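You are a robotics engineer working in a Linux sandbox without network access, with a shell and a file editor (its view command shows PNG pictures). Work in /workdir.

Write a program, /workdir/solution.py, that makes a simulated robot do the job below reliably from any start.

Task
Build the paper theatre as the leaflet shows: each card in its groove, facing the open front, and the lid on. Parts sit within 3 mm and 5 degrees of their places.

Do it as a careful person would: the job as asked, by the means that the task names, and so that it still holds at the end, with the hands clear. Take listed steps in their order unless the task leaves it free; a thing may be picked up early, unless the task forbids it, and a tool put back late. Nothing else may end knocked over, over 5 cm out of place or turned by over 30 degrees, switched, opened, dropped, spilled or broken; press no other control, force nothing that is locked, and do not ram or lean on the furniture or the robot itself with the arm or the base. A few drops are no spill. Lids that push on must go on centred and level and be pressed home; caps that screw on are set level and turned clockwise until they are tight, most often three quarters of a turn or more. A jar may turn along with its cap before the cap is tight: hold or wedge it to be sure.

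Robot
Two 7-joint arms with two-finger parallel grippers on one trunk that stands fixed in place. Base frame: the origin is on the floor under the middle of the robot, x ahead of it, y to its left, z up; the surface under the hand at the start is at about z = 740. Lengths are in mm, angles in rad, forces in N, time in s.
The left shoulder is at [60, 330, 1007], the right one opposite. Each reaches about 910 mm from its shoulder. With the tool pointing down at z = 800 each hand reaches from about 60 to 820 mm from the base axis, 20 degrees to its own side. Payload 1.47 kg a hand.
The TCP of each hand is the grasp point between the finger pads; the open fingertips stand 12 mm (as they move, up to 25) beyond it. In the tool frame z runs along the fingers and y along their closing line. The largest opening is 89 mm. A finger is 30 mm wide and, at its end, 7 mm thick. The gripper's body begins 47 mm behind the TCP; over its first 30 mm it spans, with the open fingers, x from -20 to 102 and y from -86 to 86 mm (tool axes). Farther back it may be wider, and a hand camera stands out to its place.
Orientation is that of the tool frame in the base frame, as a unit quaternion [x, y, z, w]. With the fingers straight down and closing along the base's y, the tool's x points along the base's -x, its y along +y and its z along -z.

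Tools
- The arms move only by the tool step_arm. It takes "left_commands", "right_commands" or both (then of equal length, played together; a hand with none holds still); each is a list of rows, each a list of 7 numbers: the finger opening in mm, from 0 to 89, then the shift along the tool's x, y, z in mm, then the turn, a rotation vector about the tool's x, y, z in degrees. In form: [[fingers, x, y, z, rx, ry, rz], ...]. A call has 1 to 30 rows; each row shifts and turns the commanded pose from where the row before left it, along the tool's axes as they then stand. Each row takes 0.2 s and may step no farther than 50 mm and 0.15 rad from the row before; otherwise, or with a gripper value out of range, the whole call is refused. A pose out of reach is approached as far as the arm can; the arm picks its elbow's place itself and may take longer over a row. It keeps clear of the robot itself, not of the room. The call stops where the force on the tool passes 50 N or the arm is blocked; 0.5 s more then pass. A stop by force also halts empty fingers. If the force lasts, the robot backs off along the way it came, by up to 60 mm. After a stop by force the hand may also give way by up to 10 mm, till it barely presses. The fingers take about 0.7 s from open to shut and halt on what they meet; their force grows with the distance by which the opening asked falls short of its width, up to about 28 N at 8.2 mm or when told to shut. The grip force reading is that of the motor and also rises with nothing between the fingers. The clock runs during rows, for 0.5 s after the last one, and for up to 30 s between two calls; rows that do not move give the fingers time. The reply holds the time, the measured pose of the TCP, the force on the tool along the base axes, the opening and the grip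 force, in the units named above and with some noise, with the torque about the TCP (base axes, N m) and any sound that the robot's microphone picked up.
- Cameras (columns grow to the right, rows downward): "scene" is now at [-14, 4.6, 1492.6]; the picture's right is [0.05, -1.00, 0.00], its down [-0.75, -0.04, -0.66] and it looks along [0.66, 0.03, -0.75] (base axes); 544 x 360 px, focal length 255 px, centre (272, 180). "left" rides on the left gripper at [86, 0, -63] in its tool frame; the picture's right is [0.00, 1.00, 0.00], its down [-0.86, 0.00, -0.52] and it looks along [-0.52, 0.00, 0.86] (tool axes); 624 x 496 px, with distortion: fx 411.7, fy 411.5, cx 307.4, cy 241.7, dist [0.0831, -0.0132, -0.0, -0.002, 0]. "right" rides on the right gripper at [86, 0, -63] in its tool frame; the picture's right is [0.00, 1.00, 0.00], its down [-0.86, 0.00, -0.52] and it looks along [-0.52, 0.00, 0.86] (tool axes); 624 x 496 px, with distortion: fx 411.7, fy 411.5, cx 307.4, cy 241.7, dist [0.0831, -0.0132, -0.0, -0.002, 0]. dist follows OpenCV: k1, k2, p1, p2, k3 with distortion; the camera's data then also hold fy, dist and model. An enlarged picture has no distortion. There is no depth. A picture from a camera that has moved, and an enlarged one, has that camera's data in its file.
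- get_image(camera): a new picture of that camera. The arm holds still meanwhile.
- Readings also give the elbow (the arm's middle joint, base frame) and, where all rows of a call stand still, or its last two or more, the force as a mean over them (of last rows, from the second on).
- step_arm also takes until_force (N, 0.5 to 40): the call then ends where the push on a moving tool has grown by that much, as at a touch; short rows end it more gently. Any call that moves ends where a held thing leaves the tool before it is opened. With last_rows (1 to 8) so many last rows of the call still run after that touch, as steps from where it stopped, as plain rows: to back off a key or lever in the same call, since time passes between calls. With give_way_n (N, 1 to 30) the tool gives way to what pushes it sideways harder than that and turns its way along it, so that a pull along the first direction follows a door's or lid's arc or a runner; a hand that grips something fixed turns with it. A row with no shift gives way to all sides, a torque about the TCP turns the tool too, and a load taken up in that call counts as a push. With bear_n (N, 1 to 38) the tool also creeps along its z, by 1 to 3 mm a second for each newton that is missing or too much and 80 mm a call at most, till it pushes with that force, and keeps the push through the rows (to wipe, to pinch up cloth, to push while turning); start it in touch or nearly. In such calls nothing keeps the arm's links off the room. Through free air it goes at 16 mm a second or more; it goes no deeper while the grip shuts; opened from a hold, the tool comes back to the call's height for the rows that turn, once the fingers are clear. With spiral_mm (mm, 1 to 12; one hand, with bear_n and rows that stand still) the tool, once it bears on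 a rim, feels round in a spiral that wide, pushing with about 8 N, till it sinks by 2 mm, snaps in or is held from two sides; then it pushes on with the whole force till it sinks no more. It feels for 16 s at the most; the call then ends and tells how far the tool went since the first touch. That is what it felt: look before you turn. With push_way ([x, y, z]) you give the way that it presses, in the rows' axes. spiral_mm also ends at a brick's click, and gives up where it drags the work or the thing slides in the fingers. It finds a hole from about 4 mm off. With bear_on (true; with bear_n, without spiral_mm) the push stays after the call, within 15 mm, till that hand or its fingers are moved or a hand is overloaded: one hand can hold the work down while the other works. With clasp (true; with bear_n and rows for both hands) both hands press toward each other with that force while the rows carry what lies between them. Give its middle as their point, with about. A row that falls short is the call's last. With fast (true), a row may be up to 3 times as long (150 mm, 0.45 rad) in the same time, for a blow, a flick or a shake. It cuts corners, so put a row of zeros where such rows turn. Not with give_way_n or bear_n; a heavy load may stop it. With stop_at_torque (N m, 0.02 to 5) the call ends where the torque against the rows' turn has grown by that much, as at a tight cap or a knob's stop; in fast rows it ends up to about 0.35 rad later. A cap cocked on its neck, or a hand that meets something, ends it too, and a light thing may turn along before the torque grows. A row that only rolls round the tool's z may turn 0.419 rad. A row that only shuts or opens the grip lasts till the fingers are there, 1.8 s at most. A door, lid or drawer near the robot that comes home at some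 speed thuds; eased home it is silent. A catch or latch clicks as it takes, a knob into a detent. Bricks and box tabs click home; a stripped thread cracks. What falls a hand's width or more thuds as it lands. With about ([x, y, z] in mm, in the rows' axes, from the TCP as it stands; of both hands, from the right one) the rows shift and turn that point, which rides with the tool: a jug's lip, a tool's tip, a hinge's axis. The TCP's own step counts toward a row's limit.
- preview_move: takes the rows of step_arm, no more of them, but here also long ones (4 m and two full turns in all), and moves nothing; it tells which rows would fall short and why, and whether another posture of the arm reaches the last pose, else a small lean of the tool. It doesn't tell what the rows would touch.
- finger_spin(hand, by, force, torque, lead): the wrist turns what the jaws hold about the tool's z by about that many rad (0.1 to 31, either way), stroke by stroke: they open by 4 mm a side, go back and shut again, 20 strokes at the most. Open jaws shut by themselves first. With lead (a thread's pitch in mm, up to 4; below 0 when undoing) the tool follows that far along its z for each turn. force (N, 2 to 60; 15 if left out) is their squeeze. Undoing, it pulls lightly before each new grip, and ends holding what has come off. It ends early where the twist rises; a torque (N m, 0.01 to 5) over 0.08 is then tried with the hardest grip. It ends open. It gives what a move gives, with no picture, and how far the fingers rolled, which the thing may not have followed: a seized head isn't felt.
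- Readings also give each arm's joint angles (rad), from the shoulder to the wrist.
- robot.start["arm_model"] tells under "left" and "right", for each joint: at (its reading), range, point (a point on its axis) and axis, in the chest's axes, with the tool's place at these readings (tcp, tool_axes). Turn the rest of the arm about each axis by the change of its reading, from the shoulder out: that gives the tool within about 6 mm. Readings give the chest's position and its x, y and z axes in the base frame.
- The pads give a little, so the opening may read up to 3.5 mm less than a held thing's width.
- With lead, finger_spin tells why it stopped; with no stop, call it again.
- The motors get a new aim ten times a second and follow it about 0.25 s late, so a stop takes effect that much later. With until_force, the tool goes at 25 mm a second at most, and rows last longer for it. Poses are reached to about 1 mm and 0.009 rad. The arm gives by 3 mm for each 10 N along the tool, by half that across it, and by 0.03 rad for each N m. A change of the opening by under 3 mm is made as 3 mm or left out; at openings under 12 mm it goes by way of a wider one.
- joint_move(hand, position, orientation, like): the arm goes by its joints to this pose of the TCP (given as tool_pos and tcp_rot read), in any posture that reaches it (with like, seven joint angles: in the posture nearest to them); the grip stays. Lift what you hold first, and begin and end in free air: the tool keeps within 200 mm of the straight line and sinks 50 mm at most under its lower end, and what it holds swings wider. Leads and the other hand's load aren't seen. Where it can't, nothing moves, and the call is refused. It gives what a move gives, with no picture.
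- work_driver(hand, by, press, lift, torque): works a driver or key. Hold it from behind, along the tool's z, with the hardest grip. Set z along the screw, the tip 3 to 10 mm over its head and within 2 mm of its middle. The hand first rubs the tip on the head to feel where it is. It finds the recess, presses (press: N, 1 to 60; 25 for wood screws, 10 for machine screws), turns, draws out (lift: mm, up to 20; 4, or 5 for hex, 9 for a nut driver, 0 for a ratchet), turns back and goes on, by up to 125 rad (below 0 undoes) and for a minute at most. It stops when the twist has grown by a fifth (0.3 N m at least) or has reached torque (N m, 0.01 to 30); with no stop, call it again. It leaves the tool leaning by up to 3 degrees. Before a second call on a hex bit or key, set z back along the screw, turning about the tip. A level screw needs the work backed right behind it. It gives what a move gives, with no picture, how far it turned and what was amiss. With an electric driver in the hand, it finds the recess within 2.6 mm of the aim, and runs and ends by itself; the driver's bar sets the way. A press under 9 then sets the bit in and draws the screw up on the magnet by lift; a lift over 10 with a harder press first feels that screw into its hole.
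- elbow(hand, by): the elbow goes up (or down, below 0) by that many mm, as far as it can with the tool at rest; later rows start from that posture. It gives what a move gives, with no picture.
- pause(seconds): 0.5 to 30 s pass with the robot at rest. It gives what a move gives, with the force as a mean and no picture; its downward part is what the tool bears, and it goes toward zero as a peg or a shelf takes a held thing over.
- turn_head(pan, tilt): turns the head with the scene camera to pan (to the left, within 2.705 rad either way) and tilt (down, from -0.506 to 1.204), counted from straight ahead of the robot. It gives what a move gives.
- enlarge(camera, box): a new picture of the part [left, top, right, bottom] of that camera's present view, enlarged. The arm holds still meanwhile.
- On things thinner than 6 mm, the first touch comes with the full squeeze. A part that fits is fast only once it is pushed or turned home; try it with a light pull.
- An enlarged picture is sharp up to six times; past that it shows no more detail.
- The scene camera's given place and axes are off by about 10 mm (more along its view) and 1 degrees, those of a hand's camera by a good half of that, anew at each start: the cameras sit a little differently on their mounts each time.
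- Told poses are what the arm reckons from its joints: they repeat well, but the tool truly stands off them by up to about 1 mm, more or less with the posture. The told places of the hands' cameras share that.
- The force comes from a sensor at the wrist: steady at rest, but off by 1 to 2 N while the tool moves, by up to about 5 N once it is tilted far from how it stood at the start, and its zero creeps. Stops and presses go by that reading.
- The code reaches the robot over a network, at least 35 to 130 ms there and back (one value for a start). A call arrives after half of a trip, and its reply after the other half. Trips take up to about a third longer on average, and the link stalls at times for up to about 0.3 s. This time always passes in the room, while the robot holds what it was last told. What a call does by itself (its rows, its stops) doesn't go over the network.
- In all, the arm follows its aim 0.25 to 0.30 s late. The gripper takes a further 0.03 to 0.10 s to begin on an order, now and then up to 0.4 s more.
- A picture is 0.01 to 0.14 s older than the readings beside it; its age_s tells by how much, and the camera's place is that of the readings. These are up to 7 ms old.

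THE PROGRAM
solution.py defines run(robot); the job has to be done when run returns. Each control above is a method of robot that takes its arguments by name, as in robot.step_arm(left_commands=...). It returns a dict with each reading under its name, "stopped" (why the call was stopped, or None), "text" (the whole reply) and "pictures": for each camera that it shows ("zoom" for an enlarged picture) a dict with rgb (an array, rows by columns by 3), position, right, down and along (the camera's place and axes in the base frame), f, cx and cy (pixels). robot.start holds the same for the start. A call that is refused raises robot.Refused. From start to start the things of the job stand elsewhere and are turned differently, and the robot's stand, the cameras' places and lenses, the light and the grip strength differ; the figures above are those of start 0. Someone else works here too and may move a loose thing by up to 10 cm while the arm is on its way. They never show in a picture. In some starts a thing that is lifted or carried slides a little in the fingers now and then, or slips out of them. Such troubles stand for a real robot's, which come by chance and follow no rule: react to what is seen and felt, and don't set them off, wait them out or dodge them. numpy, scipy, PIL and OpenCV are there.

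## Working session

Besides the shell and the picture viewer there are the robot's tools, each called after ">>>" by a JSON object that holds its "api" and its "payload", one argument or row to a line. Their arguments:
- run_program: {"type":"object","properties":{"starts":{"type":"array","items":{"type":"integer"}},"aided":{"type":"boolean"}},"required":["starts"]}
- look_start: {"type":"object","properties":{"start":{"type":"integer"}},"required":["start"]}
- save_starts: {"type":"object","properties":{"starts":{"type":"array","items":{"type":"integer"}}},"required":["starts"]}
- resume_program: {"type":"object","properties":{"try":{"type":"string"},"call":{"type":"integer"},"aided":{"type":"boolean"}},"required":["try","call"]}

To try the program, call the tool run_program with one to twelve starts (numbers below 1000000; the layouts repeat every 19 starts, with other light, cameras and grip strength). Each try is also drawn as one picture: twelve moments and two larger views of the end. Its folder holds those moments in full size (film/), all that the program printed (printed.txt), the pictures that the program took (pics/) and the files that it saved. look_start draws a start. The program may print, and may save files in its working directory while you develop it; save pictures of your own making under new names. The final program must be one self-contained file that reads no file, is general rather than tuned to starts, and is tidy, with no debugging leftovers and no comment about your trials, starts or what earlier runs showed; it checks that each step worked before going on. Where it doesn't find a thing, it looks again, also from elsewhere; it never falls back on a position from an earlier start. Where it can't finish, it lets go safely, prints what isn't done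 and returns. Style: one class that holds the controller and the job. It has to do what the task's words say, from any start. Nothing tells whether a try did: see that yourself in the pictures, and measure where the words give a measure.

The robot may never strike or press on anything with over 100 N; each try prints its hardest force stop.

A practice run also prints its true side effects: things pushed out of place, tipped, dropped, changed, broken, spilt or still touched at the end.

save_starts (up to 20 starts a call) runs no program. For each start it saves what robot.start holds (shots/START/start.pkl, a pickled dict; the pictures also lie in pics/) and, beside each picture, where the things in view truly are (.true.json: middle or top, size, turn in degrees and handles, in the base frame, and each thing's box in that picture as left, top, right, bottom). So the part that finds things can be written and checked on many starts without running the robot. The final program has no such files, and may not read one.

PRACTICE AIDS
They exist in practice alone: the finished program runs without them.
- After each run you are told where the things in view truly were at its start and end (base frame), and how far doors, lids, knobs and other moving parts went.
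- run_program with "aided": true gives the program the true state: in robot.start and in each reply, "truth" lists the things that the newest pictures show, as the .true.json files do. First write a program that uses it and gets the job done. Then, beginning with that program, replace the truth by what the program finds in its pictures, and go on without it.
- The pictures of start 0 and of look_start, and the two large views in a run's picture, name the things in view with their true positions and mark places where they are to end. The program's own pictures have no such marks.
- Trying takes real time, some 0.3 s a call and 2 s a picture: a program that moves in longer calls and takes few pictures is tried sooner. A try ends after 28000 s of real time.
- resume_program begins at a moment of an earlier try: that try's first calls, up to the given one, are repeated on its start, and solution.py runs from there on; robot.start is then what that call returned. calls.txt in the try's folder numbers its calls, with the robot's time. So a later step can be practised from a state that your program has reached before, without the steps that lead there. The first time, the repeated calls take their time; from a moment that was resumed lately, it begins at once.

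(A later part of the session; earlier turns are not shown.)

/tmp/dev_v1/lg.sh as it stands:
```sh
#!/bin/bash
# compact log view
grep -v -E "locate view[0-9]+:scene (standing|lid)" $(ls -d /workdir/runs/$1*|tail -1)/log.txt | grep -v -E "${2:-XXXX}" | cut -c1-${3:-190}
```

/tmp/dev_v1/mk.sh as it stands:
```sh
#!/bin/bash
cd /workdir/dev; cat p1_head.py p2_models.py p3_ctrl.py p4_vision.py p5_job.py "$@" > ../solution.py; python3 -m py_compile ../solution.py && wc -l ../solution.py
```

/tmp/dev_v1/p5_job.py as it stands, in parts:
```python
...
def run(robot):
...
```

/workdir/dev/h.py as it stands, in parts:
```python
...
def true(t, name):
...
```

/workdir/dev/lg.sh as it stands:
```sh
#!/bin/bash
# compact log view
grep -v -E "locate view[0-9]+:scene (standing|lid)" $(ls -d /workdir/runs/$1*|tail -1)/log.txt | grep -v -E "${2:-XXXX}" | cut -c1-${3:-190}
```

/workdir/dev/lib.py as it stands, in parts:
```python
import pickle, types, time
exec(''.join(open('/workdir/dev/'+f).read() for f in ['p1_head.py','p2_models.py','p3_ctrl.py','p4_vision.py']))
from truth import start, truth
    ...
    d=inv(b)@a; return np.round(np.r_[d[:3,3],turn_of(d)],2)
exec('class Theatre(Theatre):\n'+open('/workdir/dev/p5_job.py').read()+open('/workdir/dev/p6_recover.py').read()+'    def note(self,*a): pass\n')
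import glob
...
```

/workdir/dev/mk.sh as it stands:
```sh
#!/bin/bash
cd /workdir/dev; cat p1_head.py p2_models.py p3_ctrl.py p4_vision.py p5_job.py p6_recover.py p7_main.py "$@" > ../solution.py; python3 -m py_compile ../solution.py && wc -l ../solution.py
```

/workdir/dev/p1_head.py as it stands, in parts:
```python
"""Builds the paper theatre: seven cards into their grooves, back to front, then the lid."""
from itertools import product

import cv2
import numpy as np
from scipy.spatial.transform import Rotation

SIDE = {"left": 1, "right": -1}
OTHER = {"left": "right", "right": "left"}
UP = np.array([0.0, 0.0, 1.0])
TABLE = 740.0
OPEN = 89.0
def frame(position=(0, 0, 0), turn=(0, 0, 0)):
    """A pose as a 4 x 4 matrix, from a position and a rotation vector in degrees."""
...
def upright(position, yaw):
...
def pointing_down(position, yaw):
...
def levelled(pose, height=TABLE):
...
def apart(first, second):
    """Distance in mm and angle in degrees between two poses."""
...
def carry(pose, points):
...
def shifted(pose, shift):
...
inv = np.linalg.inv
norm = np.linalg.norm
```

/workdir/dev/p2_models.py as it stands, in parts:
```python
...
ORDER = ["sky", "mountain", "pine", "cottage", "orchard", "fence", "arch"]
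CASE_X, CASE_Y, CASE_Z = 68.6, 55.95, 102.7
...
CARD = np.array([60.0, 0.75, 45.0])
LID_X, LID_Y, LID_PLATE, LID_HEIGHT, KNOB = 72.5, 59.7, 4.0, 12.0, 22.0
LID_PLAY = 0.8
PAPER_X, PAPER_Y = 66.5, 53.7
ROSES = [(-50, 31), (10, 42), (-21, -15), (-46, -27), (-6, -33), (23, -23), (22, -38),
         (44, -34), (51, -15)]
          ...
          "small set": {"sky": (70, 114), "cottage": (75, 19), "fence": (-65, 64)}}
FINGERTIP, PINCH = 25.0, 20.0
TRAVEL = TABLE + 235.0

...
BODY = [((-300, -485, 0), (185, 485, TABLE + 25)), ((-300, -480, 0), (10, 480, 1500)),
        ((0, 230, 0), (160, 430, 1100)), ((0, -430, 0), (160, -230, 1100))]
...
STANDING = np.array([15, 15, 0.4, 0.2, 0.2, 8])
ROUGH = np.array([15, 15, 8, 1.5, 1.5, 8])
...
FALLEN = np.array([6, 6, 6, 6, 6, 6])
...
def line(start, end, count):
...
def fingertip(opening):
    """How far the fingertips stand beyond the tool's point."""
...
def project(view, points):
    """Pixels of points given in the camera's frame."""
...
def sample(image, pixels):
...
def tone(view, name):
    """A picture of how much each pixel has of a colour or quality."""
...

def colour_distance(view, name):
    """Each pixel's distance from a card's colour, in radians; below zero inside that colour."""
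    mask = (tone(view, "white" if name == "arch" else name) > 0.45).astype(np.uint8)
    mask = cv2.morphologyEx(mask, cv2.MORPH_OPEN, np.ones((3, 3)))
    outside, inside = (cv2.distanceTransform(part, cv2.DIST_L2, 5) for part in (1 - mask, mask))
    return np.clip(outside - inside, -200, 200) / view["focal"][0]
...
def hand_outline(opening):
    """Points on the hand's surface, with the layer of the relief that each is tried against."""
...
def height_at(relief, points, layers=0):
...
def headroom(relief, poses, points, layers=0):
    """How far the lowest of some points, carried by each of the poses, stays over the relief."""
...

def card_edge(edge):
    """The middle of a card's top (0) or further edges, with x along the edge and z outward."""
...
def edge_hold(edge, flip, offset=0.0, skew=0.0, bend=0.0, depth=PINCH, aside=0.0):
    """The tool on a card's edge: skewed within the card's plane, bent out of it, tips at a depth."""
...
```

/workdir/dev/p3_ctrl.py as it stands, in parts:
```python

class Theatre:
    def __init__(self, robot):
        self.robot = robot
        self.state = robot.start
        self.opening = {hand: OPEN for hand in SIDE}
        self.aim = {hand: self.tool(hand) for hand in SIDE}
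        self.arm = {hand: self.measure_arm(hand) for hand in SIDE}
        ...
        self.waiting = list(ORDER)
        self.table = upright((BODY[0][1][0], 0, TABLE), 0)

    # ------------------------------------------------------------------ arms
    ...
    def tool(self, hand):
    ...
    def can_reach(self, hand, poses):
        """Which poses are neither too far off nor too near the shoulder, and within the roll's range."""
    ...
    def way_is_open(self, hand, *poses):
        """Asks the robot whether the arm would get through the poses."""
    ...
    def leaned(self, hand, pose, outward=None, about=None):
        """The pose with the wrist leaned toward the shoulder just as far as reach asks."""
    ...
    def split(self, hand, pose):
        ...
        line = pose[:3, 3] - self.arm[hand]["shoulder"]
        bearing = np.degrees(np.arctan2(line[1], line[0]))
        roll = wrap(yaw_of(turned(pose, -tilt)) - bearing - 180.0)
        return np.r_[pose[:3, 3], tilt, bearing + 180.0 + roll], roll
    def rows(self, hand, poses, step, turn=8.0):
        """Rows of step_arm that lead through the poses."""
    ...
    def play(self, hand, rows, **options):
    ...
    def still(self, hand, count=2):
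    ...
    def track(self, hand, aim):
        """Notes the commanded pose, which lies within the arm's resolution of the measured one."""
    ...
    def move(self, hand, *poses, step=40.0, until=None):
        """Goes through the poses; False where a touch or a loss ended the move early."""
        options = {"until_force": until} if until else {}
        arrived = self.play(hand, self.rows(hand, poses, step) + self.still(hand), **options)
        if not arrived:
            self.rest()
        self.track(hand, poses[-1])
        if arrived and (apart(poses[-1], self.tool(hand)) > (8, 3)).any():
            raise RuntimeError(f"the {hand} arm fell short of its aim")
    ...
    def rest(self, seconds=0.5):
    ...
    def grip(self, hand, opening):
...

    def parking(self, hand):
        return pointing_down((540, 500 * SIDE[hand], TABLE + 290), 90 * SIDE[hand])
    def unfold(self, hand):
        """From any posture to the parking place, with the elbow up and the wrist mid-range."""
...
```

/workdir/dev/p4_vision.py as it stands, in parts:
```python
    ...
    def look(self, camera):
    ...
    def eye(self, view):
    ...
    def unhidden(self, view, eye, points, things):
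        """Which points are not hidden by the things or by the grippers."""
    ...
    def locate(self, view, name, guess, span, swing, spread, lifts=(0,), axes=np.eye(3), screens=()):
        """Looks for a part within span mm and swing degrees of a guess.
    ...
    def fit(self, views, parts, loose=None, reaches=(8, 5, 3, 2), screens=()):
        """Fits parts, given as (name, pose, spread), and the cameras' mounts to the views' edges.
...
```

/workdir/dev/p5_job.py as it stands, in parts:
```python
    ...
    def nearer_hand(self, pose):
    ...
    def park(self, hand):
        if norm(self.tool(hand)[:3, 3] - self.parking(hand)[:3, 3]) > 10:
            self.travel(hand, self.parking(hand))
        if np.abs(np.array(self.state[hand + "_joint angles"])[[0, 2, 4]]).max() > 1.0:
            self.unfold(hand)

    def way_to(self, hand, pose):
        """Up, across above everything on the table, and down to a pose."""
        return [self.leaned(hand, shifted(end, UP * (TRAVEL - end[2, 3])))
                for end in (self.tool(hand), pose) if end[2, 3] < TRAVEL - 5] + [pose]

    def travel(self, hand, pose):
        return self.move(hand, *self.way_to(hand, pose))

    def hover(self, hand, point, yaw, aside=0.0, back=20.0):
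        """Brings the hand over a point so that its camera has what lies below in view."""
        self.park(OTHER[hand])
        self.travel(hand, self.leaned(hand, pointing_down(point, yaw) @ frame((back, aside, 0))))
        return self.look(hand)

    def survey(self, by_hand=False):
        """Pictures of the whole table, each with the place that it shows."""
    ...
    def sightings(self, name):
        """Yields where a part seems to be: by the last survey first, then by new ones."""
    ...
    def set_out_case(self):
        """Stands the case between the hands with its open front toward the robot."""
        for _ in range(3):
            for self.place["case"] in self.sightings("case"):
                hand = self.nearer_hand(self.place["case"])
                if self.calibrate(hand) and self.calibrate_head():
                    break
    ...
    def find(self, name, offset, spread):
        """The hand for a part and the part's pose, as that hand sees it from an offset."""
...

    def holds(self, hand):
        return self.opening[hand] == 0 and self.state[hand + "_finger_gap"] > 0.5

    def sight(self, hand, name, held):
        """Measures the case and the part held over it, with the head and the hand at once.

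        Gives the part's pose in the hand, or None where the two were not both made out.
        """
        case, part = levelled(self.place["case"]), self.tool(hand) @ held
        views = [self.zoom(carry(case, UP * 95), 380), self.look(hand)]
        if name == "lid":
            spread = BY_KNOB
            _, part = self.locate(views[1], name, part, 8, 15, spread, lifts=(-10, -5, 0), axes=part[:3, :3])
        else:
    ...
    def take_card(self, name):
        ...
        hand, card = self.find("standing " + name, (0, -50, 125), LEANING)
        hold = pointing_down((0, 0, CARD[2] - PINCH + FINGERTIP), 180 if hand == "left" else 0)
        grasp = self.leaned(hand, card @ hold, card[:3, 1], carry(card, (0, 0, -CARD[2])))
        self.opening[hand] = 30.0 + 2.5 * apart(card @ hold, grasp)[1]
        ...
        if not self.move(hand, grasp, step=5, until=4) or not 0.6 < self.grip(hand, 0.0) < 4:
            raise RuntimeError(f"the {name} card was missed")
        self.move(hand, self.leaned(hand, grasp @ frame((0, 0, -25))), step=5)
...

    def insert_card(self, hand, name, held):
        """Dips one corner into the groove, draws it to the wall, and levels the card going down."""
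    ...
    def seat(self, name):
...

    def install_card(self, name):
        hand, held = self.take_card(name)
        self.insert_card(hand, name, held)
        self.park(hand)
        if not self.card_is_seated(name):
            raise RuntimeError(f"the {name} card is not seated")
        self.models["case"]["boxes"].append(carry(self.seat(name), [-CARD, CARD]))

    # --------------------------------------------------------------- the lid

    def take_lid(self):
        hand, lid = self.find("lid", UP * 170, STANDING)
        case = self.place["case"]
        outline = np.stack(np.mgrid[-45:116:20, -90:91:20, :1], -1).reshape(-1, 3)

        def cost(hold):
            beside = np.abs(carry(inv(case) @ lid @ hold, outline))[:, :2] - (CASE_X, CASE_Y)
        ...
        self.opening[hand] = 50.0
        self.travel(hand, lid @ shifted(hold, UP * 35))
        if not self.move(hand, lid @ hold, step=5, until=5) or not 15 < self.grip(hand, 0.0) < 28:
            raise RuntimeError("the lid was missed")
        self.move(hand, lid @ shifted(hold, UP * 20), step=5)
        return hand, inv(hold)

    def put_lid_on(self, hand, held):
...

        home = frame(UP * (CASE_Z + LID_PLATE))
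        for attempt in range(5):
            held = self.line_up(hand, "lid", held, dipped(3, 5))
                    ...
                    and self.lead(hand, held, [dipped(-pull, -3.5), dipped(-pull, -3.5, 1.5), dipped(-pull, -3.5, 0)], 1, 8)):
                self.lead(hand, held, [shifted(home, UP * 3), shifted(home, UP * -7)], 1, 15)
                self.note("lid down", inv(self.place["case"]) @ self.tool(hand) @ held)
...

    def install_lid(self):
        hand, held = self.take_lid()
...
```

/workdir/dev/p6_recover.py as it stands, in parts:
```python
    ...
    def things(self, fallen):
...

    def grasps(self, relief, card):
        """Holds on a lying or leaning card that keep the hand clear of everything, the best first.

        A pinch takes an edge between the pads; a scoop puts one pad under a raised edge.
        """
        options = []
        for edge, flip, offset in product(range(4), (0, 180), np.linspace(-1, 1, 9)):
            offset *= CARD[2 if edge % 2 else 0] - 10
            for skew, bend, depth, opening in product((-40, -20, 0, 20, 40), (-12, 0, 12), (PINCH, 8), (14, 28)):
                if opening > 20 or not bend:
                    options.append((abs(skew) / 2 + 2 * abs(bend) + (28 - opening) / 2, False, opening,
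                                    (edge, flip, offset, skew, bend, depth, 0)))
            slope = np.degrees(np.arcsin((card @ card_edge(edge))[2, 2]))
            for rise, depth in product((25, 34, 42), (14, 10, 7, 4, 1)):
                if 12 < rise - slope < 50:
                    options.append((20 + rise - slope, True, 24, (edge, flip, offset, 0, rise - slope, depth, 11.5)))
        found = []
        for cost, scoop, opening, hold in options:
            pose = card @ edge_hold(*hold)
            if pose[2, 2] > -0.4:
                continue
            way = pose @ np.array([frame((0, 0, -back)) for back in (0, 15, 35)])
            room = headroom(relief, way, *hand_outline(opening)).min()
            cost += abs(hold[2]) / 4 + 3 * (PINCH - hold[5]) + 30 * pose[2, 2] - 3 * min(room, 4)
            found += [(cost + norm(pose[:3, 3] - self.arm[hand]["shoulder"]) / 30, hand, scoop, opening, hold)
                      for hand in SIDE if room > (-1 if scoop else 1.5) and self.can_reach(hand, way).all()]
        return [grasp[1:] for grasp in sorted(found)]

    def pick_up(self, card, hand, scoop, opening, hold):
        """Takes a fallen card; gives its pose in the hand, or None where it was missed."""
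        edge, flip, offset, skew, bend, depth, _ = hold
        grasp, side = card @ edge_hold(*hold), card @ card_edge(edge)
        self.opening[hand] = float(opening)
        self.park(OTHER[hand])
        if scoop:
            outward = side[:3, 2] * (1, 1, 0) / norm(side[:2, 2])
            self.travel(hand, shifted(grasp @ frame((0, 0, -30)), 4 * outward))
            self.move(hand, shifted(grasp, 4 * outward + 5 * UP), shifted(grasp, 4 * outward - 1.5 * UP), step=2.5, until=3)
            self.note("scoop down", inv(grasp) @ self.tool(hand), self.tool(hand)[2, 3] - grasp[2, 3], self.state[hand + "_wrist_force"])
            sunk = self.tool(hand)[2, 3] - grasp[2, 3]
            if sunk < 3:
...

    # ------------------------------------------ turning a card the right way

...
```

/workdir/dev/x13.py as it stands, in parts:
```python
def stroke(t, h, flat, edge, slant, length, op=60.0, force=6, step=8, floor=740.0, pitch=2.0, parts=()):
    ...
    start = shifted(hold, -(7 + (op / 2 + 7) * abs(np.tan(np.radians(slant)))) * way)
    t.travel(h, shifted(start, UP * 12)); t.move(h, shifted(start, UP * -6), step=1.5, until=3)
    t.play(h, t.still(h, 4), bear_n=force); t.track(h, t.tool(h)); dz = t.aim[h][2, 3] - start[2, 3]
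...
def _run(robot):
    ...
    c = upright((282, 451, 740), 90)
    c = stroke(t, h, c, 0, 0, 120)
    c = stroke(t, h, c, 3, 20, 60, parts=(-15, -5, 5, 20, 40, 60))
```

View /workdir/dev/m.png

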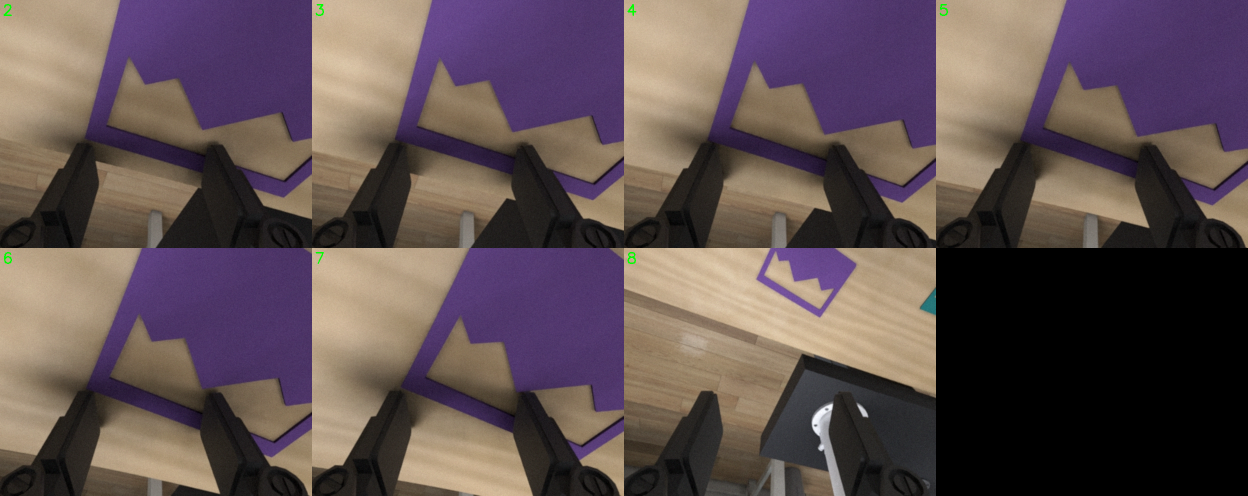

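```bash
cd /workdir/dev; python3 - <<'E'
s=open('x13.py').read()
s=s.replace("""    t.travel(h, shifted(start, UP * 12)); t.move""","""    t.travel(h, shifted(start, UP * 30)); t.look(h); tr = true(t, 'mountain'); t.note('before', flat, tr)
    if norm(np.array(tr['centre'][:2]) - flat[:2, 3]) > 6: return stroke(t, h, upright((*tr['centre'][:2], 740), tr['yaw'] + 180), edge, slant, length, op)
    t.move""").replace("t.move(h, shifted(start, UP * -6), step=1.5, until=3)","t.move(h, shifted(start, UP * 8))\n    if t.move(h, shifted(start, UP * -6), step=1.5, until=3): raise RuntimeError('no floor')")
s=s[:s.index("    c = stroke(t, h, c, 0, 0, 120)")]+"""    for edge, slant, length, op in ((0, 0, 120, 60), (3, 0, 70, 60), (3, 20, 70, 60), (1, -20, 70, 60), (3, 30, 100, 60), (1, -30, 100, 60), (3, 30, 80, 40), (1, -40, 90, 40), (2, 15, 80, 40), (0, -25, 80, 40)):
        c = stroke(t, h, c, edge, slant, length, op)
"""
open('x13.py','w').write(s)
E
./mk.sh debug.py h.py x13.py
```

```text
1475 ../solution.py
```

>>> {"api": "resume_program", "payload": {
  "try": "015_start101",
  "call": 157,
  "aided": true
}}

```text
start 101: the program ran to its end; ended at 545 s after 97 calls; force stops 0; side effects: none; picture: runs/035_start101/film.png
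truly, at the start (base frame, mm): theatre case middle [608.0, 122.0, 791.0], turned 88.0 degrees; sky card middle [705.0, -291.0, 791.0], turned -90.0 degrees; mountain card middle [563.0, 312.0, 791.0], turned -90.0 degrees; pine card middle [642.0, 453.0, 791.0], turned -90.0 degrees; cottage card middle [610.0, -296.0, 791.0], turned -90.0 degrees; orchard card middle [487.0, 452.0, 791.0], turned -90.0 degrees; fence card middle [656.0, -156.0, 791.0], turned -90.0 degrees; arch card middle [721.0, 313.0, 791.0], turned -90.0 degrees; theatre lid middle [512.0, -166.0, 763.0], turned -90.0 degrees; paper theatre parts board middle [592.0, -221.0, 749.0], turned -90.0 degrees; paper theatre parts board middle [604.0, 382.0, 749.0], turned -90.0 degrees
truly, at the end (base frame, mm): theatre case middle [450.0, 31.0, 791.0], turned -90.0 degrees; sky card middle [283.0, -421.0, 741.0], turned -90.0 degrees; mountain card middle [349.0, 725.0, 741.0], turned -89.0 degrees; pine card middle [378.0, 281.0, 741.0], turned -90.0 degrees; cottage card middle [377.0, -250.0, 741.0], turned -90.0 degrees; orchard card middle [281.0, 151.0, 741.0], turned -89.0 degrees; fence card middle [281.0, -100.0, 741.0], turned -90.0 degrees; arch card middle [647.0, 24.0, 741.0], turned -90.0 degrees; theatre lid middle [511.0, -166.0, 763.0], turned -90.0 degrees; paper theatre parts board middle [591.0, -221.0, 749.0], turned -90.0 degrees
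```

```bash
cd /workdir/dev; ./lg.sh 035 "STOP.*changed|locate|  at" 150
```

```text
383.4 #7 before <282.00 451.00 740.00 0.00 0.00 90.00> {centre:[282.00 451.00 741.00] yaw:-90.00 tilt:90 foot_top_z:[740.00 742.00]}
396.4 #14 RES 0 0 120 60 0.85 <-1.19 0.22 0.72 0.00 -0.02 0.06> <281.78 569.81 740.72 0.02 -0.01 90.06> [283.00 570.00 741.00]
401.0 #16 before <281.78 569.81 740.00 0.00 0.00 90.06> {centre:[254.00 513.00 741.00] yaw:-91.00 tilt:90 foot_top_z:[740.00 742.00]}
404.6 #18 before <254.00 513.00 740.00 0.00 0.00 89.00> {centre:[254.00 513.00 741.00] yaw:-91.00 tilt:90 foot_top_z:[740.00 742.00]}
416.2 #25 RES 3 0 70 60 0.78 <-0.19 -1.07 0.72 0.00 -0.02 -0.38> <323.78 510.71 740.72 -0.01 -0.01 88.62> [324.00 511.00 741.00]
419.0 #27 before <323.78 510.71 740.00 0.00 0.00 88.62> {centre:[324.00 511.00 741.00] yaw:-91.00 tilt:90 foot_top_z:[740.00 742.00]}
431.0 #34 RES 3 20 70 60 0.85 <-4.85 8.73 0.72 -0.01 -0.01 -12.59> <379.91 535.60 740.72 -0.02 -0.00 96.03> [380.00 536.00 741.00]
434.2 #36 before <379.91 535.60 740.00 0.00 0.00 96.03> {centre:[380.00 536.00 741.00] yaw:-84.00 tilt:90 foot_top_z:[740.00 742.00]}
445.6 #43 RES 1 -20 70 60 0.96 <-10.39 -6.17 0.68 0.07 -0.01 18.04> <326.70 552.02 740.68 -0.04 0.07 94.06> [328.00 552.00 741.00]
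449.2 #45 before <326.70 552.02 740.00 0.00 0.00 94.06> {centre:[328.00 552.00 741.00] yaw:-86.00 tilt:90 foot_top_z:[740.00 742.00]}
462.1 #52 RES 3 30 100 60 0.85 <-6.52 2.48 0.71 -0.01 -0.01 -17.11> <396.70 606.51 740.71 -0.01 -0.00 106.96> [397.00 606.00 741.00]
465.7 #54 before <396.70 606.51 740.00 0.00 0.00 106.96> {centre:[397.00 606.00 741.00] yaw:-73.00 tilt:90 foot_top_z:[740.00 742.00]}
478.7 #61 RES 1 -30 100 60 0.96 <-4.58 -5.69 0.69 0.05 -0.01 20.29> <310.64 635.82 740.69 -0.02 0.05 97.25> [312.00 636.00 741.00]
482.3 #63 before <310.64 635.82 740.00 0.00 0.00 97.25> {centre:[312.00 636.00 741.00] yaw:-83.00 tilt:90 foot_top_z:[740.00 742.00]}
494.6 #70 RES 3 30 80 40 0.74 <1.83 11.35 0.72 -0.01 -0.01 -19.43> <364.03 685.02 740.72 -0.01 -0.01 107.82> [365.00 685.00 741.00]
498.5 #72 before <364.03 685.02 740.00 0.00 0.00 107.82> {centre:[365.00 685.00 741.00] yaw:-72.00 tilt:90 foot_top_z:[740.00 742.00]}
511.2 #79 RES 1 -40 90 40 0.98 <8.33 -4.65 0.67 0.07 0.02 26.45> <285.69 726.75 740.67 -0.06 0.05 94.27> [286.00 727.00 741.00]
516.8 #81 before <285.69 726.75 740.00 0.00 0.00 94.27> {centre:[286.00 727.00 741.00] yaw:-86.00 tilt:90 foot_top_z:[740.00 742.00]}
529.0 #88 RES 2 15 80 40 0.98 <-5.03 6.13 0.61 -0.05 0.10 -16.46> <314.60 659.93 740.61 0.13 -0.02 92.81> [315.00 660.00 741.00]
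532.5 #90 before <314.60 659.93 740.00 0.00 0.00 92.81> {centre:[315.00 660.00 741.00] yaw:-87.00 tilt:90 foot_top_z:[740.00 742.00]}
544.7 #97 RES 0 -25 80 40 0.79 <-5.33 2.81 0.72 0.01 -0.02 23.01> <348.82 724.92 740.72 0.02 -0.01 90.82> [349.00 725.00 741.00]
real 94
```

```bash
cd /workdir/dev; cp p6_recover.py p6_old.py; cp p5_job.py p5_old.py; python3 - <<'E'
s=open('p6_recover.py').read()
a=s.index("    def grasps(self, relief, card):"); b=s.index("    # ------------------------------------------ turning a card the right way")
s=s[:a]+'''    def grasps(self, relief, card):
        """Holds on a lying or leaning card that keep the hand clear of everything, the best first.

        A pinch takes an edge between the pads; a scoop puts one pad under a raised edge.
        """
        options = []
        for edge, flip, offset in product(range(4), (0, 180), np.linspace(-1, 1, 9)):
            offset *= CARD[2 if edge % 2 else 0] - 10
            for skew, bend, depth, opening in product((-40, -20, 0, 20, 40), (-12, 0, 12), (PINCH, 8), (14, 28)):
                if opening > 20 or not bend:
                    options.append((abs(skew) / 2 + 2 * abs(bend) + (28 - opening) / 2, opening,
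                                    (edge, flip, offset, skew, bend, depth, 0)))
            slope = np.degrees(np.arcsin((card @ card_edge(edge))[2, 2]))
            for rise, depth in product((25, 34, 42), (14, 10, 7)):
                if 12 < rise - slope < 50:
                    options.append((20 + rise - slope, 18, (edge, flip, offset, 0, rise - slope, depth, 8.5)))
        found = []
        for cost, opening, hold in options:
            pose = card @ edge_hold(*hold)
            if pose[2, 2] > -0.4:
                continue
            way = pose @ np.array([frame((0, 0, -back)) for back in (0, 15, 35)])
            room = headroom(relief, way, *hand_outline(opening)).min()
            cost += abs(hold[2]) / 4 + 3 * (PINCH - hold[5]) + 30 * pose[2, 2] - 3 * min(room, 4)
            found += [(cost + norm(pose[:3, 3] - self.arm[hand]["shoulder"]) / 30, hand, opening, hold)
                      for hand in SIDE if room > (-1 if hold[6] else 1.5) and self.can_reach(hand, way).all()]
        return [grasp[1:] for grasp in sorted(found)]

    def best_grasp(self, relief, card):
        """The best hold on a card that an arm can get to, as (hand, opening, hold), or None."""
        grasps = self.grasps(relief, card)
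        for hand, opening, hold in grasps[:4] + grasps[4::len(grasps) // 10 + 1]:
            pose = card @ edge_hold(*hold)
            if self.way_is_open(hand, *self.way_to(hand, pose @ frame((0, 0, -30))), pose):
                return hand, opening, hold
        return None

    def draw_near(self, hand, name, card, pose):
        """Stops short of a pose by a card and looks again; gives the card's pose, or None if it is gone."""
        self.travel(hand, pose @ frame((0, 0, -30)))
        (card,), (share,), _ = self.fit([self.look(hand)], [(name, card, FALLEN / 4)],
                                        reaches=(14, 8, 5, 3), screens=self.things(name))
        return card if share > 0.35 else None

    def pick_up(self, name, card, hand, opening, hold):
        """Takes a fallen card by a hold and lifts it clear; tells whether the hand has it."""
        self.opening[hand] = opening
        card = self.draw_near(hand, name, card, card @ edge_hold(*hold))
        if card is None:
            return False
        grasp, outward = card @ edge_hold(*hold), np.zeros(3)
        if hold[6]:
            outward[:2] = (card @ card_edge(hold[0]))[:2, 2]
        self.move(hand, shifted(grasp @ frame((0, 0, -30)), 2.5 * outward))
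        self.move(hand, shifted(grasp @ frame((0, 0, 1.5)), 2.5 * outward), step=2.5, until=3)
        short = self.tool(hand)[2, 3] - grasp[2, 3]
        self.note("short", short)
        if short < 0.4 * hold[5]:
            self.move(hand, shifted(grasp, UP * short), step=2.5)
            self.grip(hand, 0.0)
        if self.holds(hand):
            self.move(hand, self.leaned(hand, shifted(self.aim[hand], 70 * UP - 14 * outward)), step=3)
        if not self.holds(hand) or self.state[hand + "_finger_gap"] > 4:
            self.let_go(hand)
            return False
        high = shifted(self.aim[hand], UP * (TABLE + 280 - self.aim[hand][2, 3]))
        return self.move(hand, self.leaned(hand, high), step=15)

    # ------------------------------------ pushing a card to where it is taken

    def measure_table(self):
        """Finds the table's front edge, where the wood ends toward the robot."""
        points = []
        for hand in SIDE:
            self.opening[hand] = OPEN
            view = self.hover(hand, (400, 130 * SIDE[hand], TABLE + 260), 180)
            grid = np.stack(np.meshgrid(np.arange(140, 380.0), np.arange(0, 260, 10) * SIDE[hand], TABLE), -1)[:, :, 0]
            light = sample(tone(view, "light"), project(view, carry(inv(self.eye(view)), grid)))
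            for row, shades in zip(grid, light):
                rise = np.argmax(shades > np.mean(np.percentile(shades, (3, 80))))
                if rise > 5 and self.unhidden(view, self.eye(view), row[[rise - 5, rise + 5]], []).all():
                    points.append(row[rise])
        points = np.reshape(points, (-1, 3))
        if len(points) < 12:
            raise RuntimeError("the table's edge was not found")
        slope, middle = siegelslopes(points[:, 0], points[:, 1])
        self.table = upright((middle, 0, TABLE), -np.degrees(np.arctan(slope)))

    def strokes(self, relief, card):
        """Yields the pushes that a lying card allows, as (hand, first pose, shift, card's pose after).

        The narrow sides of both fingers push an edge, square to it or aslant, sliding on the ground.
        """
        sides = [card @ card_edge(edge) for edge in range(4)]
        rims = [carry(side, line((-half, 0, 0), (half, 0, 0), 15)) for side, half in zip(sides, CARD[[0, 2, 0, 2]])]
        for edge, slant in product(range(4), (0, -20, 20)):
            gap, heading = 7 + abs(slant) / 2, np.degrees(np.arctan2(*-sides[edge][1::-1, 2]))
            start = (upright((*sides[edge][:2, 3], 0), heading) @ upright((0, -0.7 * slant, 0), slant)
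                     @ frame((-gap, 0, 0)))
            lengths, way = np.arange(0, 120 if slant else 520, 8.0), start[:3, 0]
            moves = np.maximum(lengths - gap, 0)[:, None] * way
            tips = carry(start, list(product((0, -15, -30), (-26, -20, 20, 26), (0,))))
            tips[:, 2] = height_at(relief, tips)
            floor, clear = glide(relief, tips, lengths[:, None] * way)
            if not TABLE <= floor[0] < rims[edge][:, 2].max() + 1.5:
                continue
            front = np.vstack([rim for rim, side in zip(rims, sides) if side[:3, 2] @ way > 0.1])
            clear &= glide(relief, front, moves, TABLE)[1] & (floor >= TABLE)
            clear[1:] &= (glide(relief, rims[edge], moves, TABLE)[0] > floor - 3)[:-1]
            on_table = carry(inv(self.table), card[:3, 3] + moves)
            clear &= (on_table[:, 0] > 12) & (on_table[:, 1] < 630)
            runs = []
            for flip in (0, 180):
                poses = np.array([start @ frame(turn=(0, 2, 0)) @ pointing_down((-15, 0, fingertip(PUSH)), flip)] * len(floor))
                poses[:, :3, 3] += lengths[:, None] * way + floor[:, None] * UP
                fits = clear & (headroom(relief, poses, *hand_outline(PUSH)) > -1)
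                runs += [(np.argmin([*(fits & self.can_reach(hand, poses)), False]), hand, poses[0]) for hand in SIDE]
            count, hand, first = max(runs, key=lambda run: run[0] + (run[1] == self.nearer_hand(card)) / 2)
            ground = glide(relief, np.vstack(rims), moves, TABLE)[0]
            for i in range(2, count):
                turn = 0 if edge % 2 else slant * norm(moves[i]) / 200
                yield hand, first, lengths[i] * way, lying((*(card[:3, 3] + moves[i])[:2], ground[i]), card, turn)

    def plan_push(self, relief, card):
        """The first of the pushes that bring a card to where an edge of it stands out enough to be taken."""
        for hand, first, shift, after in self.strokes(relief, card):
            slid = card @ frame((card[:3, :3].T @ (after - card)[:3, 3]) * (1, 0, 1))
            if round(norm(shift)) in (24, 40) and card[2, 3] > TABLE + 10 and len(self.grasps(relief, slid)) > 5:
                return hand, first, shift
        if not self.spots:
            self.measure_table()
            ...

'''+s[b:]
open('p6_new.py','w').write(s)
E
cat dims.py | head -30; cat lay2.py | head -40
```

```text
from vis0 import *
import sys
from mont import mont
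D0=dict(W=68.6,Wi=61,Wr=56.2,F=-56,B=56,Bi=50,H=103,Hr=102.5,Ht=95,fl=11,y0=42,pitch=15,gw=1.3,gt=3,r0=50,r0t=48.5,r1=-56,r1t=-48.5)
def model(d):
    globals().update(d)
    S=[]
    def seg(a,b,n,l=0): S.append((a,b,n,l))
    for s in (-1,1):
        seg((s*W,F,H),(s*W,B,H),14); seg((s*Wi,F,H),(s*Wi,Bi,H),14); seg((s*W,F,H),(s*Wi,F,H),2)
        seg((s*W,F,0),(s*W,F,H),10); seg((s*W,B,0),(s*W,B,H),10); seg((s*Wi,F,fl),(s*Wi,F,H),10); seg((s*W,F,0),(s*W,B,0),10)
        for k in range(7):
            y=y0-k*pitch
            for e in (-1,1):
                seg((s*Wr,y+e*gw,fl),(s*Wr,y+e*gw,Ht),6,e)
                seg((s*Wr,y+e*gw,Ht),(s*Wr,y+e*gt,Hr),1,e)
                seg((s*Wr,y+e*gt,Hr),(s*Wi,y+e*gt,Hr),1,e)
            if k<6:
                seg((s*Wr,y-gt,Hr),(s*Wr,y-pitch+gt,Hr),1)
                seg((s*Wr,y-gw,fl),(s*Wr,y-pitch+gw,fl),1)
        seg((s*Wr,r1,fl),(s*Wr,r1,Ht),6)
    seg((-W,B,H),(W,B,H),16); seg((-Wi,Bi,H),(Wi,Bi,H),16); seg((-W,B,0),(W,B,0),10); seg((-W,F,0),(W,F,0),10); seg((-Wi,F,fl),(Wi,F,fl),10); seg((-Wr,Bi,fl),(Wr,Bi,fl),10)
    P=[];Dv=[];global LI;LI=[]
    for a,b,n,l in S:
        a=np.array(a,float);b=np.array(b,float)
        for i in range(n): P.append(a+(b-a)*(i+.5)/n); Dv.append((b-a)/np.linalg.norm(b-a)); LI.append((0,l,0))
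    bx=[((-W,F,0),(-Wi,B,H)),((Wi,F,0),(W,B,H)),((-W,Bi,0),(W,B,H)),((-W,F,0),(W,B,fl))]
    for s in (-1,1):
        xs=sorted((s*Wr,s*Wi))
        for k in range(-1,7):
from lib import *
ims=[]
for s in range(19):
    tr=truth(s); sc=0.17
    H,W=int(1100*sc),int(2100*sc)
    t=offline(); st=start(s); t.state=st; v=t.view('scene',st['pictures']['scene'])
    g=np.stack(np.meshgrid(1100-np.arange(H)/sc,1200-np.arange(W)/sc,[740.],indexing='ij'),-1)[:,:,0]
    im=sample(v['image'],project(v,carry(inv(v['told']),g)))[:,:,::-1].astype(np.uint8).copy()
    for y in (700,800,900,-500,-600): cv2.line(im,(int((1200-y)*sc),0),(int((1200-y)*sc),H),(0,0,255),1)
    cv2.putText(im,str(s),(5,20),0,0.7,(0,255,0),2)
    ims.append(im)
    for b,names in (('boardL',['mountain','pine','orchard','arch']),('boardR',['sky','cottage','fence'])):
        if b in tr:
            B=upright(tr[b]['centre'],tr[b]['yaw']); print(s,b,tr[b]['centre'][:2],tr[b]['yaw'],[np.round(carry(inv(B),tr[n]['centre'])[:2]).tolist() for n in names if n in tr],end=' ')
    print()
mont(ims,4,'m.png')
```

```bash
cd /workdir/runs; grep -h -E "lid on|lid down" 026*/log.txt | cut -d' ' -f3- | paste - - | cut -c1-140; grep -h " seated " 026*/log.txt | awk '{print $4,$5,$6}' | tr -d '[]' | sort | awk '{if(!($1 in m)||$3<m[$1])m[$1]=$3; if(!($1 in c)||$2<c[$1])c[$1]=$2} END{for(k in m)print k,c[k],m[k]}'; grep -h real 026*/log.txt | tr '\n' ' '
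```

```text
lid down <-0.40 0.76 107.10 0.32 0.37 -0.13>	lid on 1.00 <0.02 0.42 106.53 -0.20 0.11 -0.08>
lid down <-0.34 0.58 106.67 -0.06 0.17 -0.16>	lid on 1.00 <-0.16 0.23 106.68 -0.26 -0.05 0.14>
lid down <-0.17 0.25 107.17 -0.09 0.36 -0.11>	lid on 1.00 <-0.12 0.77 106.49 -0.09 0.07 -0.01>
lid down <-0.16 0.12 106.87 0.25 0.10 -0.11>	lid on 1.00 <-0.35 0.50 106.55 -0.20 0.09 -0.04>
lid down <-0.50 0.53 106.84 0.20 0.38 -0.12>	lid on 1.00 <-0.51 0.16 106.64 -0.19 0.12 -0.07>
lid down <-0.41 1.02 106.91 0.47 0.34 -0.20>	lid on 1.00 <-0.42 1.33 106.16 0.00 -0.06 0.03>
lid down <-0.28 0.54 107.44 0.36 0.25 -0.18>	lid on 1.00 <-0.15 0.44 106.63 -0.16 -0.04 0.03>
lid down <-0.61 0.62 107.31 -0.02 0.05 0.12>	lid on 1.00 <-0.21 0.68 106.47 -0.17 0.18 -0.15>
lid down <-0.71 0.50 106.98 0.18 0.20 -0.08>	lid on 1.00 <-0.68 0.15 106.69 -0.28 0.08 -0.01>
lid down <-0.63 0.73 107.14 0.03 0.09 0.11>	lid on 1.00 <-0.10 0.69 106.39 -0.17 -0.18 -0.05>
lid down <-0.39 0.62 107.36 0.08 0.01 -0.03>	lid on 1.00 <-0.64 0.38 106.48 -0.33 0.10 -0.07>
pine 0.86 0.75
mountain 0.83 0.81
fence 0.94 0.70
orchard 0.92 0.68
cottage 0.88 0.72
arch 0.96 0.88
sky 0.82 0.75
211.4 #103 DROP pine real [636.80 443.90 975.50] {centre:[598.00 454.00 753.00] yaw:-90.00 tilt:98 foot_top_z:[746.00 761.00]} view35:left view36:left view37:left view38:scene <450.58 31.24 740.03 -0.01 -0.05 -90.23> real 242 real 418 real 441 real 424 real 437 real 426 real 394 real 422 real 414 real 415 real 468 real 419 
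```

```bash
cd /workdir/dev; python3 - <<'E'
import re
def sub(s,a,b,n=1):
    assert s.count(a)>=1,a
    return s.replace(a,b) if n==0 else s.replace(a,b,n)
# ---- p1
s=open('p1_head.py').read()
s=sub(s,"from itertools import product\n","from heapq import heappop, heappush\nfrom itertools import product\n")
s=sub(s,"import Rotation\n","import Rotation\nfrom scipy.stats import siegelslopes\n")
open('p1_head.py','w').write(s)
# ---- p2
s=open('p2_models.py').read()
s=sub(s,"FINGERTIP, PINCH = 25.0, 20.0\n","FINGERTIP, PINCH, PUSHING = 25.0, 20.0, 40.0\n")
s=sub(s,"def card_edge(edge):",'''def glide(relief, points, shifts, lowest=0.0):
    """For points that slide on: the highest ground under them, and whether none has to climb."""
    under = np.maximum(height_at(relief, points + shifts[:, None]), lowest)
    under[~shifts.any(1)] = points[:, 2]
    return under.max(1), (under - np.minimum.accumulate(under) < 3.5).all(1)


def heading(way):
    return np.degrees(np.arctan2(way[1], way[0]))


def lying(position, yaw):
    """The pose of a card that lies flat on the ground at a position."""
    return upright(position, yaw) @ frame(UP * CARD[1], (90, 0, 0))


def card_edge(edge):''')
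s=sub(s,"\n\n\n\ndef colour_distance","\n\n\ndef colour_distance")
s=sub(s,"LID_PLAY = 0.8\n","LID_PLAY = 0.8\nLID_HOME = frame(UP * (CASE_Z + LID_PLATE))\n")
open('p2_models.py','w').write(s)
# ---- p3
s=open('p3_ctrl.py').read()
s=sub(s,"        self.table = upright((BODY[0][1][0], 0, TABLE), 0)\n","        self.table, self.edge_places = upright((BODY[0][1][0], 0, TABLE), 0), None\n        self.last_seen = None\n")
s=sub(s,'''        arrived = self.play(hand, self.rows(hand, poses, step) + self.still(hand), **options)
        if not arrived:
            self.rest()
        self.track(hand, poses[-1])
        if arrived and (apart''','''        carrying = self.holds(hand)
        arrived = self.play(hand, self.rows(hand, poses, step) + self.still(hand), **options)
        if not arrived:
            self.rest()
        self.track(hand, poses[-1])
        if carrying:
            self.last_seen = self.tool(hand)[:3, 3]
        if arrived and not until and (apart''')
s=sub(s,'''    def parking(self, hand):''','''    def holds(self, hand):
        return self.opening[hand] == 0 and self.state[hand + "_finger_gap"] > 0.5

    def let_go(self, hand):
        """Lowers what a hand holds until it rests, opens the fingers and draws back."""
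        if self.holds(hand):
            drop = max(self.aim[hand][2, 3] - TABLE - FINGERTIP, 0)
            self.move(hand, shifted(self.aim[hand], -drop * UP), step=5, until=4)
        if self.opening[hand] == 0:
            self.grip(hand, self.state[hand + "_finger_gap"] + 18)
        self.move(hand, self.leaned(hand, self.aim[hand] @ frame((0, 0, -35))), step=10)

    def parking(self, hand):''')
s=sub(s,"        bearing = np.degrees(np.arctan2(line[1], line[0]))\n","        bearing = heading(line)\n")
open('p3_ctrl.py','w').write(s)
# ---- p5
s=open('p5_job.py').read()
s=sub(s,'''        if norm(self.tool(hand)[:3, 3] - self.parking(hand)[:3, 3]) > 10:
            self.travel(hand, self.parking(hand))
        if np.abs(np.array(self.state[hand + "_joint angles"])[[0, 2, 4]]).max() > 1.0:
            self.unfold(hand)
''','''        try:
            if norm(self.tool(hand)[:3, 3] - self.parking(hand)[:3, 3]) > 10:
                self.travel(hand, self.parking(hand))
        except RuntimeError:
            self.unfold(hand)
        if np.abs(np.array(self.state[hand + "_joint angles"])[[0, 2, 4]]).max() > 1.0:
            self.unfold(hand)

    def park_hands(self):
        for hand in sorted(SIDE, key=lambda hand: self.tool(hand)[2, 3]):
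            self.park(hand)
''')
s=sub(s,'''        for hand in SIDE:
            self.park(hand)
''','''        self.park_hands()
''',0)
s=sub(s,'''    def holds(self, hand):
        return self.opening[hand] == 0 and self.state[hand + "_finger_gap"] > 0.5

''','')
s=sub(s,'''            for self.place["case"] in self.sightings("case"):
                hand = self.nearer_hand(self.place["case"])
''','''            for case in self.sightings("case"):
                self.place["case"], hand = case, self.nearer_hand(case)
''')
s=sub(s,'''            raise RuntimeError(f"the {name} card was missed")''','''            self.let_go(hand)
            raise RuntimeError(f"the {name} card was missed")''')
s=sub(s,'''        hold = pointing_down((0, 0, CARD[2] - PINCH + FINGERTIP), 180 if hand == "left" else 0)
''','''        self.last_seen, hold = card[:3, 3], edge_hold(0, 180 if hand == "left" else 0)
''')
s=sub(s,"def insert_card(self, hand, name, held):","def insert_card(self, name, hand, held):")
a=s.index("    def install_card(self, name):"); b=s.index("    # --------------------------------------------------------------- the lid")
s=s[:a]+'''    def install_card(self, name):
        """Brings a card into its groove, from its stand or from wherever it has got to."""
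        self.last_seen = dict(self.things(None))[name][:3, 3]
        for attempt in range(6):
            try:
                self.insert_card(name, *(self.regain_card(name) if attempt else self.take_card(name)))
            except RuntimeError as trouble:
                print(f"Trying again, as {trouble}.")
            self.park_hands()
            if not any(map(self.holds, SIDE)) and self.card_is_seated(name):
                self.models["case"]["boxes"].append(carry(self.seat(name), [-CARD, CARD]))
                self.waiting.remove(name)
                return
        raise Impasse(f"the {name} card could not be seated")

'''+s[b:]
s=sub(s,'''    def take_lid(self):
        hand, lid = self.find("lid", UP * 170, STANDING)
        case = self.place["case"]
''','''    def find_fallen_lid(self):
        """Searches for the lid on the table, on the case and leaning on it; gives a hand and its pose."""
        self.check_places()
        case = levelled(self.place["case"])
        for zone in self.zones():
            views = self.look_around(zone, (-100, 0, 100))
            guesses = [(upright((*zone[:2], TABLE + 18), 0), 200)]
            if norm((case[:3, 3] - zone)[:2]) < 250:
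                guesses += [(case @ frame(UP * (CASE_Z + 8)), 56)]
                guesses += [(case @ upright(0, yaw) @ frame((0, -105, 65), (50, 0, 0)), 56) for yaw in range(0, 360, 90)]
            sure, lid = max((self.locate(view, "lid", guess, span, 180, FALLEN, axes=guess[:3, :3])
                             for view in views for guess, span in guesses), key=lambda result: result[0])
            (lid,), (share,), _ = self.fit(views, [("lid", lid, FALLEN)], reaches=(14, 8, 5, 3, 2), screens=self.things("lid"))
            self.note("fallen lid", sure, share, lid)
            if min(sure, share) > 0.55:
                self.last_seen = lid[:3, 3]
                return self.nearer_hand(lid), lid
        raise Impasse("the lid was not found")

    def take_lid(self, hand, lid):
        """Lifts the lid by its knob; gives the lid's pose in the hand."""
        case = self.place["case"]
''')
s=sub(s,'''        self.travel(hand, lid @ shifted(hold, UP * 35))
''','''        self.park(OTHER[hand])
        self.travel(hand, lid @ shifted(hold, UP * 35))
''')
s=sub(s,'''            raise RuntimeError("the lid was missed")
        self.move(hand, lid @ shifted(hold, UP * 20), step=5)
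        return hand, inv(hold)
''','''            self.let_go(hand)
            raise RuntimeError("the lid was missed")
        self.move(hand, shifted(lid @ hold, UP * 20), step=5)
        return inv(hold)
''')
s=sub(s,"        home = frame(UP * (CASE_Z + LID_PLATE))\n","")
s=sub(s,"[shifted(home, UP * 3), shifted(home, UP * -7)]","[shifted(LID_HOME, UP * 3), shifted(LID_HOME, UP * -7)]")
a=s.index("    def install_lid(self):")
s=s[:a]+'''    def lid_is_on(self, hand):
        self.opening[hand], home = OPEN, self.place["case"] @ LID_HOME
        view = self.hover(hand, carry(home, UP * 146), 180)
        sure, lid = self.locate(view, "lid", home, 12, 5, ROUGH)
        self.note("lid on", sure, inv(home) @ lid)
        return sure > 0.6 and (apart(home, lid) < (2.4, 1.5)).all()

    def install_lid(self):
        hand, self.last_seen = self.nearer_hand(self.place["lid"]), self.place["lid"][:3, 3]
        for attempt in range(6):
            try:
                hand, lid = self.find_fallen_lid() if attempt else self.find("lid", UP * 170, STANDING)
                self.put_lid_on(hand, self.take_lid(hand, lid))
            except RuntimeError as trouble:
                print(f"Trying again, as {trouble}.")
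                if self.holds(hand):
                    self.let_go(hand)
            if self.lid_is_on(hand):
                return
        raise Impasse("the lid could not be put on")
'''
open('p5_job.py','w').write(s)
open('p7_main.py','w').write('''
    # ----------------------------------------------------------------- the job

    def get_ready(self):
        for hand in SIDE:
            self.unfold(hand)
        self.state = self.robot.turn_head(pan=0.1, tilt=0.85)
        self.overview = self.look("scene")
        self.survey()
        self.set_out_case()
        self.survey()
        self.note_places()

    def build(self):
        try:
            self.get_ready()
            for name in ORDER:
                self.install_card(name)
            self.install_lid()
            print("The theatre is built.")
        except Exception as trouble:
            print(f"Given up, as {trouble}. Not in place: {', '.join([*self.waiting, 'lid'])}.")
        for hand in SIDE:
            with suppress(RuntimeError, self.robot.Refused):
                if self.holds(hand):
                    self.let_go(hand)
                self.park(hand)


def run(robot):
    Theatre(robot).build()
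''')
s=open('p1_head.py').read()
s=sub(s,"from heapq","from contextlib import suppress\nfrom heapq")
open('p1_head.py','w').write(s)
s=open('p3_ctrl.py').read()
s=sub(s,"\nclass Theatre:\n",'''

class Theatre:
    """The controller and the job. A step that another try may mend raises RuntimeError."""

''')
open('p3_ctrl.py','w').write(s)
E
sed -i 's/raise Impasse/raise LookupError/' p5_job.py; grep -n "park_hands" -B2 -A2 p5_job.py | head -60
```

```text
14-            self.unfold(hand)
15-
16:    def park_hands(self):
17-        for hand in sorted(SIDE, key=lambda hand: self.tool(hand)[2, 3]):
18-            self.park(hand)
--
38-            self.tiles = [(self.hover("left" if y > 0 else "right", (x, y, z), 180), (x, y))
39-                          for x, y, z in zones]
40:        self.park_hands()
41-        if not by_hand:
42-            self.tiles = [(self.zoom((640, y, TABLE + 40), 640), (640, y)) for y in (420, 80, -260)]
--
81-        """Sets the head's camera by the case, whose place a hand has just measured."""
82-        case = self.place["case"]
83:        self.park_hands()
84-        view = self.zoom(carry(case, UP * 50), 400)
85-        sure, seen = self.locate(view, "case", case, 56, 10, ROUGH)
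--
287-            except RuntimeError as trouble:
288-                print(f"Trying again, as {trouble}.")
289:            self.park_hands()
290-            if not any(map(self.holds, SIDE)) and self.card_is_seated(name):
291-                self.models["case"]["boxes"].append(carry(self.seat(name), [-CARD, CARD]))
```

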